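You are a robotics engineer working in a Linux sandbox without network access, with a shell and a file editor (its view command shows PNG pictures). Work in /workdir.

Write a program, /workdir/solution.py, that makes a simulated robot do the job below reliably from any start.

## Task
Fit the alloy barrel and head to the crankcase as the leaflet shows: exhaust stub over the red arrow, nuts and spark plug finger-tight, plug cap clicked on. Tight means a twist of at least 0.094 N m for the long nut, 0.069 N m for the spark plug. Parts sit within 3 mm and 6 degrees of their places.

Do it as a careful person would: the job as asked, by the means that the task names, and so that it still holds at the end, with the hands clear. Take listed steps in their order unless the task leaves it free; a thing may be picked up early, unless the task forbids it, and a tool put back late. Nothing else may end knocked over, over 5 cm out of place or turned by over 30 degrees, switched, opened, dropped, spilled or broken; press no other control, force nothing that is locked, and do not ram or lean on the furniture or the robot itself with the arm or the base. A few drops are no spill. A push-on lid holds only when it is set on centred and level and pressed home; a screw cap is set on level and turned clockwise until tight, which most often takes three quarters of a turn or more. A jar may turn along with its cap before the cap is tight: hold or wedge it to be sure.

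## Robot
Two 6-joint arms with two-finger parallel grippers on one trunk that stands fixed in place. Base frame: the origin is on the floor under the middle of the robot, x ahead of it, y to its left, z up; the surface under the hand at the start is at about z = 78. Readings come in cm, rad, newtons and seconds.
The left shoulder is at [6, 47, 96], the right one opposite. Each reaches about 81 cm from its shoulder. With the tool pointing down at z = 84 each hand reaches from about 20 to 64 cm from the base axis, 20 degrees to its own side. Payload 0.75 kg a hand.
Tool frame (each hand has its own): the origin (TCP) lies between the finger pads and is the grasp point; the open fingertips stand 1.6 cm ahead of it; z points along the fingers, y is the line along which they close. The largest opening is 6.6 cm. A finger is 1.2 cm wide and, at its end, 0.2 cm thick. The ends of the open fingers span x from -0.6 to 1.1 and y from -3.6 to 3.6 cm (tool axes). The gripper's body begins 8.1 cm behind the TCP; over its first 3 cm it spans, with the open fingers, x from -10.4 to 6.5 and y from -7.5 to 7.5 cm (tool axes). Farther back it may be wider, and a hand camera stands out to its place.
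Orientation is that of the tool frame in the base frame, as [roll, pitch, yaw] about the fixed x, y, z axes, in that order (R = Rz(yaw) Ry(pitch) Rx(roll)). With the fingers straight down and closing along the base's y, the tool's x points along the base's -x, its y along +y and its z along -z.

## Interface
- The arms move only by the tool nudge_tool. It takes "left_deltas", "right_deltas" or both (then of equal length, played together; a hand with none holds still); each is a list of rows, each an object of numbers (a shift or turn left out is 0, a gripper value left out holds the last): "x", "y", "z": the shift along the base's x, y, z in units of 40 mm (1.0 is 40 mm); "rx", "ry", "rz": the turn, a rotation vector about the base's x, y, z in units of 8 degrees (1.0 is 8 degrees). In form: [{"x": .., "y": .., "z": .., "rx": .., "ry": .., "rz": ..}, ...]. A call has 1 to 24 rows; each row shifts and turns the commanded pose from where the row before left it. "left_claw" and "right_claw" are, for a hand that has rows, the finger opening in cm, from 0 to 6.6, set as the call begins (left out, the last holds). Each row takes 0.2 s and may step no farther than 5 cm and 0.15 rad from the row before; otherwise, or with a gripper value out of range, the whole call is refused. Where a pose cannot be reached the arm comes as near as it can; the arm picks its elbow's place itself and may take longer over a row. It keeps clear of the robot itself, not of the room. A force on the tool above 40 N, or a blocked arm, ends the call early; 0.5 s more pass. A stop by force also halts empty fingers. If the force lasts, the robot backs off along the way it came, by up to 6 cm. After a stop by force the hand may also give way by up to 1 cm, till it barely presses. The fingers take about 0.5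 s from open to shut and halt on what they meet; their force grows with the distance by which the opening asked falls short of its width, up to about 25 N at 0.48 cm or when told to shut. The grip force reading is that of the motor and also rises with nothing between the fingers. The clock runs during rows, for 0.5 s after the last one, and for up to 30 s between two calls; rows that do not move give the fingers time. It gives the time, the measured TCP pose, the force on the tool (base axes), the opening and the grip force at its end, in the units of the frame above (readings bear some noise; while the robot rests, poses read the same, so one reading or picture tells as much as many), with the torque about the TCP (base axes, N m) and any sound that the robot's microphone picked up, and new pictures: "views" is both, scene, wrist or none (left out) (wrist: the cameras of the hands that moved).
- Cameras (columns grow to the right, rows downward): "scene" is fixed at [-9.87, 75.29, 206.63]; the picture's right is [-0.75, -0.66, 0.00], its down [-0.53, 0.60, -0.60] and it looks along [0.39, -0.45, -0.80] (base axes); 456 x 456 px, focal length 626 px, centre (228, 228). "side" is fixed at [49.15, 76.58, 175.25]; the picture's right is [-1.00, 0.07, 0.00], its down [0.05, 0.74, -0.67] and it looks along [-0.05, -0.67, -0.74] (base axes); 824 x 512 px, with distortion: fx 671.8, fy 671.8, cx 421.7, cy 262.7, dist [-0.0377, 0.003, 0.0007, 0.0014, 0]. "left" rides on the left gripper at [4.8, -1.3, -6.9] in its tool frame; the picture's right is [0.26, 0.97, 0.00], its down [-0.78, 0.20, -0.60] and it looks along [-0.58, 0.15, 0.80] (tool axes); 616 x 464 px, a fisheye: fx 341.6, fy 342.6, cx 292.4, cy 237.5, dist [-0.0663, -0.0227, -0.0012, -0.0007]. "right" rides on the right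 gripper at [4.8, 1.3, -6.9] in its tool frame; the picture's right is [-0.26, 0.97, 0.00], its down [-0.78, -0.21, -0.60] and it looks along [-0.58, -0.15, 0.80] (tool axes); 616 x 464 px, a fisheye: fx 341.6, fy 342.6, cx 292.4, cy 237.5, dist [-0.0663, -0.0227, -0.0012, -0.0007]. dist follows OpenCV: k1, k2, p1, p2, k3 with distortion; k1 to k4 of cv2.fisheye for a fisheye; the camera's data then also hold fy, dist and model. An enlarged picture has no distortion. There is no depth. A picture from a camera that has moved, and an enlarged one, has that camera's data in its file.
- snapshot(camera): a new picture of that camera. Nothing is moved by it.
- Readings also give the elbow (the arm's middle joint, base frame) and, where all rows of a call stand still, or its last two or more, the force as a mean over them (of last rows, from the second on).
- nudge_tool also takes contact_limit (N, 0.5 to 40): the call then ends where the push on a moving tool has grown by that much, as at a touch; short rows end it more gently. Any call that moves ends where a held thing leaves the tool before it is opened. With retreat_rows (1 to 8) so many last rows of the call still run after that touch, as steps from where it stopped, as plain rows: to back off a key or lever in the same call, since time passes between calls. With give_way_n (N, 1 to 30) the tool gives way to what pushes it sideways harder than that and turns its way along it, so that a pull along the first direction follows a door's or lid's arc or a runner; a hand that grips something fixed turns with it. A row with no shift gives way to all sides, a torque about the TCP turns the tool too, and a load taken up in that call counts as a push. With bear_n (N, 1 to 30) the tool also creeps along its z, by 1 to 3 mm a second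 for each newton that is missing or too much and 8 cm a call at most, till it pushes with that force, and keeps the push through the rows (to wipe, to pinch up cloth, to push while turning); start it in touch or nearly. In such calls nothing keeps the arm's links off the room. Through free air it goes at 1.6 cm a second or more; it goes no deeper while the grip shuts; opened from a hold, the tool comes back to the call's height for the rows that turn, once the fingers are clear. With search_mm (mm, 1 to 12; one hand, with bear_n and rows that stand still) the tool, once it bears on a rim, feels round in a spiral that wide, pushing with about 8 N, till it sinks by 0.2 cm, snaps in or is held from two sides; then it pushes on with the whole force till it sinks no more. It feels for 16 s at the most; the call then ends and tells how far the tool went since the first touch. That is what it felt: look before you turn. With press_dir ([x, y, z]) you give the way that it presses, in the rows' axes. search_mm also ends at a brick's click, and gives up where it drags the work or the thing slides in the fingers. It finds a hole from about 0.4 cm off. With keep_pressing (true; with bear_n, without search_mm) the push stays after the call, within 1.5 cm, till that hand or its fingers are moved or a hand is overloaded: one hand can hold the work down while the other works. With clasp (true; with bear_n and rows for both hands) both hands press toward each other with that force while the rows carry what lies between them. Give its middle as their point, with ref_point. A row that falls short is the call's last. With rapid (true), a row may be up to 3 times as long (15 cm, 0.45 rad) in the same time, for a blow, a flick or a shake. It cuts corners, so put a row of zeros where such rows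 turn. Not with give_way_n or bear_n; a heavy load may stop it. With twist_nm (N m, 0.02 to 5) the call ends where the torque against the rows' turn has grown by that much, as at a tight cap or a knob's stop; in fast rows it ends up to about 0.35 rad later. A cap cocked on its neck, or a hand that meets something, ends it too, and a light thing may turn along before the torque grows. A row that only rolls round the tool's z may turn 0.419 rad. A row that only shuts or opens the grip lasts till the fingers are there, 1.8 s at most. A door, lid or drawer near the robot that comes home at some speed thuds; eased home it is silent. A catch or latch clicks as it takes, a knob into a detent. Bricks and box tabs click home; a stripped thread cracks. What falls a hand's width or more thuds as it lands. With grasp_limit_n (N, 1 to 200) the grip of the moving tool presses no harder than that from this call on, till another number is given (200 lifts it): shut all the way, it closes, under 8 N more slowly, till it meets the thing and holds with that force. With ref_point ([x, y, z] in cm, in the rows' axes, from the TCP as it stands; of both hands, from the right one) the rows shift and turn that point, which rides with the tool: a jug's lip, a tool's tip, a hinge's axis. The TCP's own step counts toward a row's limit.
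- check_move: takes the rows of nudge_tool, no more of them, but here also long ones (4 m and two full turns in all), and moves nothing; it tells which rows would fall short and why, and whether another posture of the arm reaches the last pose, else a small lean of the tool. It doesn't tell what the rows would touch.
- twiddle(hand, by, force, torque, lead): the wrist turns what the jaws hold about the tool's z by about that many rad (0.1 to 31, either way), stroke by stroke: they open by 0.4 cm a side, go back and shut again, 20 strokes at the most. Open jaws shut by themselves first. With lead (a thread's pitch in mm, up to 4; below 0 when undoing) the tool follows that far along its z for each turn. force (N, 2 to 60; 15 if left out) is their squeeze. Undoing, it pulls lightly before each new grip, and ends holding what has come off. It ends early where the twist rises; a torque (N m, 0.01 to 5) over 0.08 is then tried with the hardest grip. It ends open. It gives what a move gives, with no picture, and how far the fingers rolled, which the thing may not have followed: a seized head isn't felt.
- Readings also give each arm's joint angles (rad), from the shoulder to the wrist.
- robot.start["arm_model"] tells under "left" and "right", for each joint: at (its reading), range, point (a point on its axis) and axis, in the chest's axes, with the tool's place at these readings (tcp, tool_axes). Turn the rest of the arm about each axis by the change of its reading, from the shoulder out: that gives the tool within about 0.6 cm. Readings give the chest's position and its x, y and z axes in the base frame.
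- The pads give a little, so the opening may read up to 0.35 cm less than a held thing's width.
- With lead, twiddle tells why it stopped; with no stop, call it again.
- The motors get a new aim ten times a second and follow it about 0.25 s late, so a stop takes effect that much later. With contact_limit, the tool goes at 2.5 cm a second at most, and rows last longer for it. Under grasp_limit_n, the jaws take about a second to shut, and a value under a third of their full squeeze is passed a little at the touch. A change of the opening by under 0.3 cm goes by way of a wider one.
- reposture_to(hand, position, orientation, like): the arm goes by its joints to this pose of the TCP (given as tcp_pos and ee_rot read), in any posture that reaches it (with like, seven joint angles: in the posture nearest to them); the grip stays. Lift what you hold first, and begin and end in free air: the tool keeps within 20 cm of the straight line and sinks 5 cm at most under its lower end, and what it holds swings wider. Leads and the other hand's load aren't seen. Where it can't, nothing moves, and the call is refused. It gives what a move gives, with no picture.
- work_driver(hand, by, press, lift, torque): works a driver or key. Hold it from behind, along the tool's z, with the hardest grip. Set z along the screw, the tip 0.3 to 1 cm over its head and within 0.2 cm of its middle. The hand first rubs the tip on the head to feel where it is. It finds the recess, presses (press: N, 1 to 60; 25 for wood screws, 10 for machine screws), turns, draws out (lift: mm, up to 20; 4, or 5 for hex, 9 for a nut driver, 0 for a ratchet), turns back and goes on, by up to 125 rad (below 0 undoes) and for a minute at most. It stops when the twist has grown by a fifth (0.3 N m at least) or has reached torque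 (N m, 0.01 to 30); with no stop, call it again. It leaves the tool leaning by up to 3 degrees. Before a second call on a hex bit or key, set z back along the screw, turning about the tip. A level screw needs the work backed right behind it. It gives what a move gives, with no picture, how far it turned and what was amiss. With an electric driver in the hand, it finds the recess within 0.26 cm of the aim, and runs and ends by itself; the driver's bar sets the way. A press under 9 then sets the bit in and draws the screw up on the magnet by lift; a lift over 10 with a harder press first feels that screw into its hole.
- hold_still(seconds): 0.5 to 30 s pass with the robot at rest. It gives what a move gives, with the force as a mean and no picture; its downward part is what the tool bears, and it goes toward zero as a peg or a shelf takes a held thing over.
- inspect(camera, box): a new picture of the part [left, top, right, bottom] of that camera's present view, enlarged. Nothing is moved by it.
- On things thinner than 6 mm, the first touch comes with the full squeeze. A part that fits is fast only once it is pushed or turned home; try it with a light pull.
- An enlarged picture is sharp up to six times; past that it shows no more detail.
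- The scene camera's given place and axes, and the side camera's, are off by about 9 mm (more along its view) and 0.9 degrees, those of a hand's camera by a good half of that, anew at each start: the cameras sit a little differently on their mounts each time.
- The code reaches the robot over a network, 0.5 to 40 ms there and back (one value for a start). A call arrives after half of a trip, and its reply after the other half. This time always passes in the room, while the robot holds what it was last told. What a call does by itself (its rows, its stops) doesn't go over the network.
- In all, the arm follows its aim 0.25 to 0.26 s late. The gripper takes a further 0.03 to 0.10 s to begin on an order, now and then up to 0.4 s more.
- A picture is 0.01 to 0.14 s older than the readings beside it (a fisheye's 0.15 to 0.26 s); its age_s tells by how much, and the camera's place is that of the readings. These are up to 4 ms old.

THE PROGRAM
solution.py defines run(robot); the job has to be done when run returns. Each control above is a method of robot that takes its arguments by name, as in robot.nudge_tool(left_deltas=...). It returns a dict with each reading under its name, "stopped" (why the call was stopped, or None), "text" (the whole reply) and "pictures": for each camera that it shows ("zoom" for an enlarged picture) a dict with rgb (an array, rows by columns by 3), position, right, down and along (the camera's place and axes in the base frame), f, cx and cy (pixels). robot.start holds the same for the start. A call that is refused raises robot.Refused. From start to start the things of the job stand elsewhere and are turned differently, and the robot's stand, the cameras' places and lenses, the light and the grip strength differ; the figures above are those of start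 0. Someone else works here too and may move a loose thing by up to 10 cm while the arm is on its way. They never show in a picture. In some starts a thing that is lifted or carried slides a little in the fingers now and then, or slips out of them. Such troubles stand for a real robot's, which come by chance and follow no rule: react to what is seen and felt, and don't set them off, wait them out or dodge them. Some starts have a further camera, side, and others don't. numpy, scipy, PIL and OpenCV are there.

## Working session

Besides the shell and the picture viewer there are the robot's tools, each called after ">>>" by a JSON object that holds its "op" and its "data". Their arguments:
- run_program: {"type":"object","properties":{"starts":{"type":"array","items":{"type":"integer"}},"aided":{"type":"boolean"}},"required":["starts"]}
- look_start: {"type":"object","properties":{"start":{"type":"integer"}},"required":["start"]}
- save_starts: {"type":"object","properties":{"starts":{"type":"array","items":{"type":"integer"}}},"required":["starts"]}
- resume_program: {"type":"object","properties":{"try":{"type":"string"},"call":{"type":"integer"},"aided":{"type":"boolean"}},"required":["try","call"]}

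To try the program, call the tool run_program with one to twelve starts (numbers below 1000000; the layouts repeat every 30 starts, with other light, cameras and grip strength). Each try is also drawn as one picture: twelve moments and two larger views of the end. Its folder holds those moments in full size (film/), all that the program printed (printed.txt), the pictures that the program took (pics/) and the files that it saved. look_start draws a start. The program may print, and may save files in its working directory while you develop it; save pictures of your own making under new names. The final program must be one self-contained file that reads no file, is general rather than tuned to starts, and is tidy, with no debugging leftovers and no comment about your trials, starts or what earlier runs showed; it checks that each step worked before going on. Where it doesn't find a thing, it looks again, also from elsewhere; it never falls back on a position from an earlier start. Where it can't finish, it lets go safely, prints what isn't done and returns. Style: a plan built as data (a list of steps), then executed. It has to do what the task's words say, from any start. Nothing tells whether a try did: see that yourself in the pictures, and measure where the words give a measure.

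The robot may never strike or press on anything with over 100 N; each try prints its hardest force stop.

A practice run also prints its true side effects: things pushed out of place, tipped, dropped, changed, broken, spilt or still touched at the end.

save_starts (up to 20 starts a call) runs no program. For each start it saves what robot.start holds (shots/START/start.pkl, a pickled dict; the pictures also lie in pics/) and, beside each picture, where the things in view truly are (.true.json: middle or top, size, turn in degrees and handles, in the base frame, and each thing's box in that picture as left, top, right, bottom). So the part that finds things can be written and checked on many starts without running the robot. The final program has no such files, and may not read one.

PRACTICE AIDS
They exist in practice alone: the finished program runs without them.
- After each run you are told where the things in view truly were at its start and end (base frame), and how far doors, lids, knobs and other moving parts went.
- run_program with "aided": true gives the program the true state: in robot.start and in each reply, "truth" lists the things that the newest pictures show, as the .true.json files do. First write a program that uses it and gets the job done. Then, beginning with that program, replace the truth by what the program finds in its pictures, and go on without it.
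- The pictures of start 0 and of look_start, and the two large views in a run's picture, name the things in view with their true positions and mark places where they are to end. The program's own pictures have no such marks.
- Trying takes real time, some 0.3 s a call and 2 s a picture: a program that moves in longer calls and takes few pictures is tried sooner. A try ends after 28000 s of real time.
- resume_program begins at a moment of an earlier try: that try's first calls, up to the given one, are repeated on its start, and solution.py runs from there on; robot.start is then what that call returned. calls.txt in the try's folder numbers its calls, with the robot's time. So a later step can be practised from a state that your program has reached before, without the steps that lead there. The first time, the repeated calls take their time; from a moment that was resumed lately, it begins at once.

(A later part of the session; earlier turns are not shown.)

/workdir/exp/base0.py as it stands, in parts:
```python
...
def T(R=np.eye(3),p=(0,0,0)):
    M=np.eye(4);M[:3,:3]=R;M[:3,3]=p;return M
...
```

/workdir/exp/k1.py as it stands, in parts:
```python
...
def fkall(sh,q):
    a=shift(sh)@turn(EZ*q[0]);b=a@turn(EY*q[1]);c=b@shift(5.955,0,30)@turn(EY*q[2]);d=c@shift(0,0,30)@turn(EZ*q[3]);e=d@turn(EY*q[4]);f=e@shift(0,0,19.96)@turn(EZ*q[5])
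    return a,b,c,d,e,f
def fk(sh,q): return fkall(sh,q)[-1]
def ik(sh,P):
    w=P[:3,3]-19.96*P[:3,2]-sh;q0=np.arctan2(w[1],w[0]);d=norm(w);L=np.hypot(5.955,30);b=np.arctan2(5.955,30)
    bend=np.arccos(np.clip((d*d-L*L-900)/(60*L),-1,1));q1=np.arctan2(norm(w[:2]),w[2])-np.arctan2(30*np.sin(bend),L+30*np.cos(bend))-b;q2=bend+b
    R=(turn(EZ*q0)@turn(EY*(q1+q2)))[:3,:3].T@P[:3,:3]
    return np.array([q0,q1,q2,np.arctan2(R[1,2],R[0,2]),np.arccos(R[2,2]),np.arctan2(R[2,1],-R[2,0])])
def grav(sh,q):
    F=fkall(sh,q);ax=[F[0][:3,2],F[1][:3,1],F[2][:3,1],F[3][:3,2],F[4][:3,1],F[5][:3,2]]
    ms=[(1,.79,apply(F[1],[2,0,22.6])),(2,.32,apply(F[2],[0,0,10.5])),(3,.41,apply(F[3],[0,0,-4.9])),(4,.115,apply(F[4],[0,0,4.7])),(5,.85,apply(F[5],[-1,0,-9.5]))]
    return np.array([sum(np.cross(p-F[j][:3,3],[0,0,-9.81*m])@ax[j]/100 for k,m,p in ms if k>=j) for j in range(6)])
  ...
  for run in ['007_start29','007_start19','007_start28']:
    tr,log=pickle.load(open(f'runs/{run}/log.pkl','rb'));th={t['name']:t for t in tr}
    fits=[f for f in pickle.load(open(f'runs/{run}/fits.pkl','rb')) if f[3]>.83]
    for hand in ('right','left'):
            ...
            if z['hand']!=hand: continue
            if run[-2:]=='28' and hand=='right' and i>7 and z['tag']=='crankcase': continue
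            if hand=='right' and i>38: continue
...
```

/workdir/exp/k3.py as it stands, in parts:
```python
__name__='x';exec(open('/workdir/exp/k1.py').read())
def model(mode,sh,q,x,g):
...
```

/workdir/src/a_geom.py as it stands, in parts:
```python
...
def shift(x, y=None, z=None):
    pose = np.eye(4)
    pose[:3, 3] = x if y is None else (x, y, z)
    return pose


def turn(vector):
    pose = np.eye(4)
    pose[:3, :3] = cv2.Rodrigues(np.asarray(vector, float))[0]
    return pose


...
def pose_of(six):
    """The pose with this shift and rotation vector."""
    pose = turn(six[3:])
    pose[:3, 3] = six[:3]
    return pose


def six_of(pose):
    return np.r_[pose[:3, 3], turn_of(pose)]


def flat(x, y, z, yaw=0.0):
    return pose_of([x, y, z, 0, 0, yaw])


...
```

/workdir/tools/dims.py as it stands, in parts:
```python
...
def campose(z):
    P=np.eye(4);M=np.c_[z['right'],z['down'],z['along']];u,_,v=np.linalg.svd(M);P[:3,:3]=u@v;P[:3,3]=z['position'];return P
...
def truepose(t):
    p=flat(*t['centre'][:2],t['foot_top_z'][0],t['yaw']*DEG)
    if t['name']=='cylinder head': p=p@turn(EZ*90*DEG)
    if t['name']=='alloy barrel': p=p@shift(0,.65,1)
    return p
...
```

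```bash
cd /workdir; cat > exp/k4.py <<'E'
__name__='x';exec(open('/workdir/exp/k1.py').read())
def model(mode,sh,q,x,g):
    e=x[11:29];dq=x[:6].copy()
    if 'gain' in mode: dq+=e[6:12]*(q-[.7,0,1.5,0,1.4,0])
    if 'grav' in mode: dq+=e[6:12]*(g-[0,6,4.3,0,.2,0])
    if 'sign' in mode: dq+=e[6:12]*np.tanh(g/.05)
    Tt=fk(sh,q+dq*DEG)
    if 'split' in mode: Tt[:3,:3]=fk(sh,q+(dq+e[6:12])*DEG)[:3,:3]
    if 'len' in mode:
        F=fkall(sh,q);Tt[:3,3]+=F[1][:3,2]*e[6]+F[2][:3,2]*e[7]+F[0][:3,1]*e[8]+F[0][:3,0]*e[9]+F[4][:3,0]*e[10]+F[4][:3,1]*e[11]
    if 'shift' in mode: Tt[:3,3]+=e[:3]
    if 'base' in mode: Tt=shift(sh)@pose_of(np.r_[e[:3],e[3:5]*DEG,0])@shift(-sh)@Tt
    return Tt
for run in sys.argv[1:]:
  tr,log=pickle.load(open(f'runs/{run}/log.pkl','rb'));th={t['name']:t for t in tr}
  fits=[f for f in pickle.load(open(f'runs/{run}/fits.pkl','rb')) if f[3]>.83]
  for hand in ('right','left'):
    sh=np.array([6,47 if hand=='left' else -47,96.]);D=[]
    for i,p,I,s in fits:
        z=log[i]
        if z['hand']!=hand or (hand=='right' and i>38): continue
        if run[-2:]=='28' and hand=='right' and i>7 and z['tag']=='crankcase': continue
        q=ik(sh,z['pose']);C=campose(z)
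        if q[2]<.5 or q[4]<.5: continue
        cov=np.linalg.inv(I)*9+np.diag([.01]*3+[.0007]*3)**2
        D.append((z['tag'],q,inv(z['pose'])@C,inv(C)@p,np.linalg.cholesky(np.linalg.inv(cov)).T,grav(sh,q),z['q'],s))
    tags=sorted({d[0] for d in D})
    for mode in ('off','shift','base','shift+gain','shift+grav','shift+sign','shift+split','shift+len'):
      if hand=='left' and (mode not in ('off','shift','base','shift+len') or run[-2:]=='28'): continue
      def res(x,raw=False):
        r=[]
        for tag,q,X,rel,W,g,lag,s in D:
            k=29+4*tags.index(tag);o=flat(*x[k:k+3])@truepose(th[tag])@turn(EZ*x[k+3]*DEG)
            e=six_of(inv(model(mode,sh,q,x,g)@pose_of(np.r_[x[6:9],x[9:11]*DEG,0])@X@rel)@o)
            r.append(e*[1,1,1,57,57,57] if raw else W@e)
        if raw: return np.sqrt((np.array(r)**2).mean(0))
        return np.concatenate(r+[x[:29]/2,x[29:]/np.array([[1,1,.1,.3] if 'barrel' in t else [.04,.04,.05,.3] for t in tags]).ravel()])
      r=least_squares(res,np.zeros(29+4*len(tags)),loss='soft_l1',f_scale=3,max_nfev=15);x=r.x;print(run[-2:],hand,len(D),mode,'%.0f'%r.cost,res(x,True),x[:6],x[11:16] if mode!='off' else '',x[17:23] if '+' in mode else x[29:32])
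E
export OMP_NUM_THREADS=1 OPENBLAS_NUM_THREADS=1; python3 exp/k4.py 007_start29 > /tmp/a & python3 exp/k4.py 007_start19; wait; cat /tmp/a
```

```text
19 right 20 off 1067 [0.14 0.41 0.38 0.64 0.29 0.2 ] [ 1.36  0.2  -0.15 -3.2  -2.8  -3.7 ]  [0.72 0.14 0.22]
19 right 20 shift 910 [0.14 0.43 0.38 0.7  0.32 0.11] [ 0.91  0.18 -0.28 -3.06 -2.76 -4.  ] [-0.92  0.2  -0.41  0.   -0.  ] [ 0.03  0.05 -0.14]
19 right 20 base 1064 [0.15 0.39 0.37 0.68 0.42 0.19] [ 1.21 -0.18 -0.61 -3.29 -2.23 -3.36] [-0.55  0.35 -0.73 -0.5   0.02] [0.25 0.13 0.03]
19 right 20 shift+gain 935 [0.15 0.43 0.38 0.67 0.28 0.15] [ 0.88 -0.31 -0.39 -3.1  -2.08 -3.97] [-0.65  0.47 -0.65  0.    0.  ] [ 0.33  0.12 -0.03 -0.27 -0.17 -0.02]
19 right 20 shift+grav 1720 [0.22 0.38 0.35 0.65 0.35 0.3 ] [ 1.4  -0.14 -0.59 -3.21 -1.52 -3.02] [-0.07  0.36 -0.6   0.   -0.  ] [ 0.    0.02 -0.05  0.57 -0.05 -0.01]
19 right 20 shift+sign 1249 [0.17 0.42 0.37 0.69 0.38 0.23] [ 1.34  0.   -0.2  -3.35 -1.64 -3.29] [-0.42  0.23 -0.78  0.    0.  ] [ 0.    0.   -0.2  -0.05 -0.75 -0.15]
19 right 20 shift+split 874 [0.14 0.43 0.37 0.69 0.33 0.12] [ 0.82  0.11 -0.45 -3.01 -2.44 -1.95] [-0.9   0.32 -0.6   0.   -0.  ] [ 0.15  0.18  0.18 -0.05 -0.43 -1.95]
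19 right 20 shift+len 3199 [0.27 0.43 0.3  1.69 1.18 0.77] [ 1.57 -0.19 -0.41 -1.97 -0.81 -2.13] [-0.4   0.56 -0.22 -0.   -0.  ] [-0.48  0.36 -0.55  0.29 -0.38 -1.06]
19 left 39 off 133 [0.02 0.03 0.04 0.14 0.06 0.08] [ 0.46  0.04 -0.23 -1.02  0.47  0.35]  [-0.01  0.01 -0.04]
19 left 39 shift 131 [0.02 0.03 0.04 0.15 0.06 0.08] [ 0.39  0.02 -0.26 -1.03  0.51  0.35] [ 0.06  0.05 -0.11  0.   -0.  ] [ 0.    0.02 -0.09]
19 left 39 base 130 [0.02 0.03 0.04 0.14 0.06 0.08] [ 0.39  0.13 -0.27 -1.02  0.49  0.36] [ 0.05  0.07 -0.11 -0.1  -0.04] [ 0.    0.02 -0.09]
19 left 39 shift+len 123 [0.02 0.03 0.04 0.14 0.06 0.08] [ 0.4  -0.04 -0.14 -1.05  0.42  0.38] [ 0.12  0.03 -0.05  0.    0.  ] [-0.07 -0.14 -0.06  0.17  0.06  0.06]
29 right 20 off 488 [0.11 0.08 0.09 0.3  0.28 0.13] [-0.79 -0.19 -0.01  3.07 -2.07  2.97]  [0.52 0.35 0.1 ]
29 right 20 shift 379 [0.11 0.08 0.09 0.28 0.26 0.16] [-0.79 -0.03 -0.44  3.11 -1.79  2.85] [-0.51 -0.24 -0.41 -0.   -0.  ] [ 0.05  0.15 -0.13]
29 right 20 base 850 [0.12 0.12 0.16 0.21 0.27 0.34] [-0.78 -0.31 -0.8   2.52 -1.11  2.51] [-0.44  0.14 -0.69  0.51  0.63] [-0.02  0.16 -0.16]
29 right 20 shift+gain 773 [0.12 0.14 0.18 0.56 0.47 0.34] [-0.79 -0.22 -0.56  2.82 -1.09  2.54] [-0.22  0.15 -0.76  0.    0.  ] [ 0.31  0.14 -0.25 -0.31  0.11  0.  ]
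29 right 20 shift+grav 518 [0.12 0.1  0.1  0.26 0.24 0.32] [-0.78 -0.22 -0.59  3.14 -1.34  2.79] [-0.26 -0.06 -0.71  0.   -0.  ] [ 0.   -0.01 -0.07  0.3  -0.3   0.04]
29 right 20 shift+sign 480 [0.14 0.08 0.07 0.37 0.23 0.15] [-0.68  0.23 -0.31  2.97 -1.89  3.11] [-0.58 -0.29 -0.44  0.    0.  ] [ 0.    0.23 -0.31 -0.13 -0.12 -0.11]
29 right 20 shift+split 372 [0.11 0.07 0.11 0.26 0.25 0.13] [-0.6   0.41 -0.42  2.01 -1.33  1.41] [-0.56 -0.09 -0.08 -0.   -0.  ] [-0.29 -0.06 -0.06  1.21 -0.76  1.41]
29 right 20 shift+len 587 [0.13 0.12 0.1  0.43 0.26 0.36] [-0.98 -0.35 -0.64  3.06 -1.19  2.48] [-0.29 -0.22 -0.43  0.    0.  ] [-0.67 -0.04  0.09  0.16 -0.22  0.29]
29 left 39 off 175 [0.04 0.03 0.04 0.16 0.06 0.07] [-0.47  0.18 -0.37  1.01 -0.17  0.43]  [ 0.12 -0.06  0.03]
29 left 39 shift 154 [0.03 0.03 0.05 0.17 0.06 0.07] [-0.35  0.16 -0.44  1.02 -0.13  0.43] [-0.18  0.01 -0.19 -0.   -0.  ] [ 0.03 -0.01 -0.09]
29 left 39 base 148 [0.03 0.03 0.04 0.13 0.07 0.07] [-0.35  0.09 -0.41  1.03 -0.14  0.46] [-0.17  0.01 -0.15 -0.02  0.12] [ 0.03 -0.01 -0.08]
29 left 39 shift+len 145 [0.03 0.03 0.05 0.17 0.06 0.07] [-0.34  0.06 -0.3   1.01 -0.17  0.45] [-0.1  -0.06 -0.16 -0.   -0.  ] [-0.1  -0.04 -0.04 -0.08 -0.1   0.03]
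```

```bash
cd /workdir; python3 - <<'E'
s=open('exp/k4.py').read()
i=s.index("      r=least_squares")
s=s[:i]+'''      x=np.zeros(29+4*len(tags))
      for it in range(5):
        r0=res(x);J=np.array([(res(x+1e-4*e)-r0)/1e-4 for e in np.eye(len(x))]).T;dx=0*x;w=np.ones(len(r0))
        for k in range(12):
            dx=-np.linalg.solve(J.T@(J*w[:,None]),J.T@(w*r0));rr=r0+J@dx
            c=(rr[:6*len(D)].reshape(-1,6)**2).sum(1);w[:6*len(D)]=np.repeat(1/(1+c/30),6)
        x+=dx
      print(run[-2:],hand,len(D),mode,'%.0f'%(30*np.log(1+c/30).sum()+(rr[6*len(D):]**2).sum()),x[:6],x[11:16] if mode!='off' else '',x[17:23] if '+' in mode else x[29:32])
      if mode=='shift' and hand=='right':
        print(c.round().astype(int),x[6:11]); print('tcp err',np.array([model(mode,sh,d[1],x,d[5])[:3,3]-fk(sh,d[1])[:3,3] for d in D]).mean(0))
'''
open('exp/k4.py','w').write(s)
E
export OMP_NUM_THREADS=1 OPENBLAS_NUM_THREADS=1; python3 exp/k4.py 007_start29 007_start28 > /tmp/a & python3 exp/k4.py 007_start19; wait; cat /tmp/a
```

```text
19 right 20 off 791 [ 1.71  0.03  0.37 -3.1  -3.03 -3.85]  [ 0.52  0.48 -0.04]
19 right 20 shift 406 [ 0.87  0.19 -0.32 -3.05 -2.69 -4.02] [-0.95  0.24 -0.42  0.    0.  ] [-0.01  0.06 -0.21]
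[    3     5     3    12    28     5    31     5     7    11     2     4     4     8    22    16    24     7 31018     4] [-0.74 -0.29  0.26 -0.53  0.35]
tcp err [-0.05  0.6  -0.14]
19 right 20 base 370 [ 0.84 -0.17 -0.26 -3.03 -2.68 -4.  ] [-0.95  0.32 -0.23 -0.41  0.2 ] [ 0.01  0.07 -0.15]
19 right 20 shift+gain 363 [ 0.86  0.24 -0.07 -3.   -2.98 -4.07] [-0.97  0.19 -0.15  0.    0.  ] [-0.19 -0.28 -0.24 -0.22 -0.08 -0.03]
19 right 20 shift+grav 389 [ 0.87  0.03 -0.06 -3.01 -2.77 -4.04] [-0.9   0.25 -0.19  0.    0.  ] [ 0.    0.02 -0.1   0.27  0.29  0.59]
19 right 20 shift+sign 399 [ 0.85  0.12 -0.18 -3.05 -2.76 -4.03] [-0.98  0.24 -0.39  0.    0.  ] [ 0.    0.12 -0.18 -0.01  0.06  0.05]
19 right 20 shift+split 376 [ 0.72  0.28 -0.57 -2.63 -2.42 -1.92] [-0.94  0.24 -0.49  0.    0.  ] [ 0.34  0.14  0.14 -0.5  -0.37 -1.92]
19 right 20 shift+len 376 [ 0.86  0.24 -0.34 -3.1  -2.72 -4.  ] [-0.9   0.29 -0.35  0.    0.  ] [-0.09  0.03 -0.17 -0.24 -0.14  0.21]
19 left 39 off 261 [ 0.46  0.07 -0.23 -1.02  0.45  0.36]  [-0.01  0.01 -0.07]
19 left 39 shift 253 [ 0.38  0.03 -0.27 -1.02  0.51  0.35] [ 0.06  0.06 -0.14  0.    0.  ] [ 0.    0.02 -0.12]
19 left 39 base 250 [ 0.38  0.16 -0.29 -1.02  0.5   0.36] [ 0.06  0.07 -0.14 -0.11 -0.06] [ 0.    0.02 -0.12]
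19 left 39 shift+len 237 [ 0.39 -0.02 -0.15 -1.05  0.42  0.39] [ 0.13  0.04 -0.07  0.    0.  ] [-0.07 -0.15 -0.07  0.19  0.09  0.06]
29 right 20 off 658 [-0.71 -0.35  0.41  3.18 -2.11  2.91]  [ 0.31  0.36 -0.15]
29 right 20 shift 404 [-1.07 -0.12  0.2   3.14 -2.27  2.83] [-0.66 -0.08  0.02  0.    0.  ] [-0.02  0.06 -0.16]
[  6  18   2  18   8   3   5   5   6  82   4   1 629  11   6   2 794  10   2 126] [ 0.01 -0.27  1.1   0.19  0.72]
tcp err [-0.38  0.42  0.09]
29 right 20 base 386 [-1.05  0.14  0.18  3.18 -2.28  2.86] [-0.66 -0.12 -0.03  0.1  -0.28] [-0.02  0.06 -0.14]
29 right 20 shift+gain 366 [-1.08  0.18  0.02  3.16 -2.36  2.79] [-0.69 -0.1  -0.18  0.    0.  ] [-0.19 -0.2  -0.07  0.25  0.21  0.01]
29 right 20 shift+grav 376 [-1.   -0.05  0.09  3.12 -2.18  2.87] [-0.56 -0.05 -0.3   0.    0.  ] [ 0.    0.01 -0.04 -0.36 -0.35  1.21]
29 right 20 shift+sign 391 [-1.02  0.02 -0.01  3.1  -2.14  2.87] [-0.66 -0.11 -0.09  0.    0.  ] [ 0.    0.02 -0.01 -0.04 -0.06  0.02]
29 right 20 shift+split 398 [-1.12 -0.04  0.01  3.19 -2.05  1.43] [-0.66 -0.05 -0.05  0.    0.  ] [ 0.09  0.06  0.06 -0.06 -0.22  1.43]
29 right 20 shift+len 376 [-1.06 -0.25  0.32  3.1  -2.26  2.82] [-0.56 -0.01  0.04  0.    0.  ] [-0.14 -0.11 -0.04 -0.03 -0.12  0.08]
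29 left 39 off 310 [-0.49  0.21 -0.36  1.03 -0.17  0.41]  [ 0.11 -0.05  0.  ]
29 left 39 shift 258 [-0.35  0.15 -0.45  1.03 -0.1   0.41] [-0.18 -0.02 -0.23  0.    0.  ] [ 0.03 -0.01 -0.11]
29 left 39 base 245 [-0.36  0.1  -0.42  1.05 -0.11  0.45] [-0.17 -0.01 -0.2  -0.03  0.11] [ 0.03 -0.01 -0.11]
29 left 39 shift+len 245 [-0.35  0.08 -0.33  1.01 -0.16  0.43] [-0.11 -0.06 -0.18  0.    0.  ] [-0.09 -0.04 -0.05 -0.01 -0.03  0.05]
28 right 15 off 787 [-1.    0.2  -0.26  0.98  2.54  2.19]  [-0.13 -0.08  0.04]
28 right 15 shift 407 [-0.38 -0.24  0.6   1.04  2.61  2.8 ] [1.09 0.01 0.06 0.   0.  ] [0.01 0.   0.15]
[ 13  45  22  27  10  16  81  70  11 396   3  15  14 511  13] [ 0.92 -0.56 -0.38  0.46  0.22]
tcp err [ 0.3  -0.64 -0.47]
28 right 15 base 331 [-0.34 -0.12  0.66  1.13  2.56  2.93] [ 1.11 -0.03 -0.07 -0.21 -0.39] [-0.   -0.01  0.1 ]
28 right 15 shift+gain 382 [-0.49  0.03  0.37  1.    2.54  2.82] [ 0.92  0.04 -0.09  0.    0.  ] [-0.23 -0.21 -0.13  0.17 -0.02 -0.05]
28 right 15 shift+grav 362 [-0.35 -0.11  0.49  1.01  2.66  2.81] [ 1.17  0.05 -0.46  0.    0.  ] [ 0.    0.01  0.09 -0.73 -0.76  1.25]
28 right 15 shift+sign 361 [-0.5  -0.03  0.16  1.01  2.74  2.74] [ 1.    0.1  -0.23  0.    0.  ] [ 0.   -0.03  0.16 -0.11 -0.06 -0.08]
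28 right 15 shift+split 380 [-0.48 -0.14  0.53  1.67  2.8   1.41] [ 1.16 -0.04  0.05  0.    0.  ] [ 0.08  0.05  0.05 -0.78 -0.33  1.41]
28 right 15 shift+len 363 [-0.46 -0.36  0.83  0.89  2.47  2.74] [ 1.17 -0.04  0.17  0.    0.  ] [-0.11 -0.25  0.07  0.44  0.17  0.18]
```

```bash
cd /workdir; ls; cat src/a_geom.py
```

```text
exp
pics
runs
shots
solution.py
src
start0
tools
import itertools

import cv2
import numpy as np
from scipy.spatial import ConvexHull

cv2.setNumThreads(1)

# ---------------------------------------------------------------- geometry (cm, rad)

DEG = np.pi / 180
EX, EY, EZ = np.eye(3)
norm = np.linalg.norm


def unit(v):
    v = np.asarray(v, float)
    return v / np.maximum(norm(v, axis=-1, keepdims=True), 1e-12)


def wrap(angle, period=2 * np.pi):
    return (angle + period / 2) % period - period / 2


def shift(x, y=None, z=None):
    pose = np.eye(4)
    pose[:3, 3] = x if y is None else (x, y, z)
    return pose


def turn(vector):
    pose = np.eye(4)
    pose[:3, :3] = cv2.Rodrigues(np.asarray(vector, float))[0]
    return pose


def turn_of(pose):
    """The rotation vector of a pose."""
    r = pose[:3, :3]
    sine = np.array([r[2, 1] - r[1, 2], r[0, 2] - r[2, 0], r[1, 0] - r[0, 1]]) / 2
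    angle = np.arctan2(norm(sine), (np.trace(r) - 1) / 2)
    return unit(sine) * angle if angle < 3 else cv2.Rodrigues(r.copy())[0].ravel()


def inv(pose):
    out = np.eye(4)
    out[:3, :3] = pose[:3, :3].T
    out[:3, 3] = -pose[:3, 3] @ pose[:3, :3]
    return out


def apply(pose, points):
    return np.asarray(points, float) @ pose[:3, :3].T + pose[:3, 3]


def pose_of(six):
    """The pose with this shift and rotation vector."""
    pose = turn(six[3:])
    pose[:3, 3] = six[:3]
    return pose


def six_of(pose):
    return np.r_[pose[:3, 3], turn_of(pose)]


def flat(x, y, z, yaw=0.0):
    return pose_of([x, y, z, 0, 0, yaw])


def frame(origin, z, x):
    """The pose at origin with this z axis, and its x axis as near to x as can be."""
    pose = shift(origin)
    pose[:3, 2] = unit(z)
    pose[:3, 1] = unit(np.cross(z, x))
    pose[:3, 0] = np.cross(pose[:3, 1], pose[:3, 2])
    return pose


def blend(a, b, part):
    """The pose that lies this part of the way from a to b."""
    pose = turn(part * turn_of(b @ inv(a))) @ a
    pose[:3, 3] = a[:3, 3] + part * (b[:3, 3] - a[:3, 3])
    return pose


def apart(a, b):
    """Distance and angle between two poses."""
    return norm(a[:3, 3] - b[:3, 3]), norm(turn_of(inv(a) @ b))


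def yaw_of(pose):
    return np.arctan2(pose[1, 0], pose[0, 0])


def tilt_of(pose):
    return np.arccos(np.clip(pose[2, 2], -1, 1))


def ring(radius, count=24, centre=(0, 0), start=0.0):
    angles = start + np.arange(count) * 2 * np.pi / count
    return np.c_[np.cos(angles), np.sin(angles)] * radius + centre


def rectangle(half_x, half_y, radius=0.0, centre=(0, 0), steps=5):
    """The outline of a rectangle with round corners."""
    points = []
    for k, (sx, sy) in enumerate([(1, 1), (-1, 1), (-1, -1), (1, -1)]):
        for angle in (k + np.linspace(0, 1, steps + 1 if radius else 1)) * np.pi / 2:
            points.append([sx * (half_x - radius) + radius * np.cos(angle),
                           sy * (half_y - radius) + radius * np.sin(angle)])
    return np.array(points) + centre


def at_height(outline, z):
    return np.c_[outline, np.full(len(outline), z)]


class Shape:
    """A rigid thing: points on its edges and round flanks, and convex solids that fill it."""

    def __init__(self, spacing):
        self.spacing = spacing
        self.edges = np.zeros((0, 6))     # point, tangent
        self.flanks = np.zeros((0, 8))    # point on the axis, axis, radius, slope
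        self.planes = np.zeros((0, 4))    # of all solids; inside is negative
        self.firsts = []                  # each solid's first plane
        self.corners = np.zeros((0, 3))

    def _along(self, length):
        count = max(1, int(length / self.spacing + 0.37))
        return (np.arange(count)[:, None] + 0.5) / count

    def line(self, a, b):
        a, b = np.asarray(a, float), np.asarray(b, float)
        points = a + self._along(norm(b - a)) * (b - a)
        self.edges = np.r_[self.edges, np.c_[points, np.tile(unit(b - a), (len(points), 1))]]
        return self

    def loop(self, outline, z):
        points = at_height(outline, z)
        for a, b in zip(points, np.roll(points, -1, axis=0)):
            self.line(a, b)
        return self

    def circle(self, radius, z, centre=(0, 0)):
        spokes = ring(1, max(14, int(2 * np.pi * radius / self.spacing)))
        tangents = at_height(spokes[:, ::-1] * [-1, 1], 0)
        self.edges = np.r_[self.edges, np.c_[at_height(spokes * radius + centre, z), tangents]]
        return self

    def solid(self, corners):
        planes = np.unique(ConvexHull(corners).equations.round(6), axis=0)
        self.firsts.append(len(self.planes))
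        self.planes = np.r_[self.planes, planes]
        self.corners = np.r_[self.corners, corners]
        return self

    def prism(self, outline, z0, z1):
        return self.solid(np.r_[at_height(outline, z0), at_height(outline, z1)])

    def cone(self, r0, z0, r1, z1, centre=(0, 0)):
        part = self._along(z1 - z0)
        rows = np.tile([*centre, z0, 0, 0, 1, r0, (r1 - r0) / (z1 - z0)], (len(part), 1))
        rows[:, [2, 6]] += part * [z1 - z0, r1 - r0]
        self.flanks = np.r_[self.flanks, rows]
        sides = 8 if max(r0, r1) < 0.4 else 14
        return self.solid(np.r_[at_height(ring(r0, sides, centre), z0),
                                at_height(ring(r1, sides, centre), z1)])

    def add(self, other, pose, edges=True):
        """Joins another shape, placed at pose, to this one."""
        r = pose[:3, :3].T
        if edges:
            e, f = other.edges, other.flanks
            self.edges = np.r_[self.edges, np.c_[apply(pose, e[:, :3]), e[:, 3:] @ r]]
            self.flanks = np.r_[self.flanks, np.c_[apply(pose, f[:, :3]), f[:, 3:6] @ r, f[:, 6:]]]
        self.firsts += [len(self.planes) + k for k in other.firsts]
        self.planes = np.r_[self.planes, other.planes @ inv(pose)]
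        self.corners = np.r_[self.corners, apply(pose, other.corners)]
        return self

    def hides(self, points, eye, grow=-0.015):
        """Which of the points cannot be seen from the eye, all in the shape's own frame."""
        start = (points @ self.planes[:, :3].T + self.planes[:, 3] - grow).astype(np.float32)
        rate = ((eye - points) @ self.planes[:, :3].T).astype(np.float32)
        cross = -start / np.where(rate == 0, np.float32(1e-9), rate)
        enter = np.maximum.reduceat(np.where(rate < 0, cross, 0), self.firsts, axis=1)
        leave = np.minimum.reduceat(np.where(rate < 0, 1, cross), self.firsts, axis=1)
        return (np.maximum(enter, 0) < np.minimum(leave, 1)).any(axis=1)

    def gap(self, points):
        """About how far each point lies outside the shape; negative inside."""
        outside = points @ self.planes[:, :3].T + self.planes[:, 3]
        return np.maximum.reduceat(outside, self.firsts, axis=1).min(axis=1)

    def outline(self, eye):
        """Points and tangents of the edges and silhouettes that are seen from the eye."""
        centre, axis, radius, slope = np.split(self.flanks, [3, 6, 7], axis=1)
        height = ((eye - centre) * axis).sum(axis=1, keepdims=True)
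        radial = eye - centre - height * axis
        cosine = (radius + slope * height) / np.maximum(norm(radial, axis=1, keepdims=True), 1e-9)
        sine = np.sqrt(np.maximum(0, 1 - cosine ** 2))
        rows = [self.edges]
        for side in (1, -1):
            spoke = cosine * unit(radial) + side * sine * np.cross(axis, unit(radial))
            rows.append(np.c_[centre + radius * spoke, axis + slope * spoke][sine[:, 0] > 0.1])
        rows = np.concatenate(rows)
        rows = rows[~self.hides(rows[:, :3], eye)]
        return rows[:, :3], rows[:, 3:]
```

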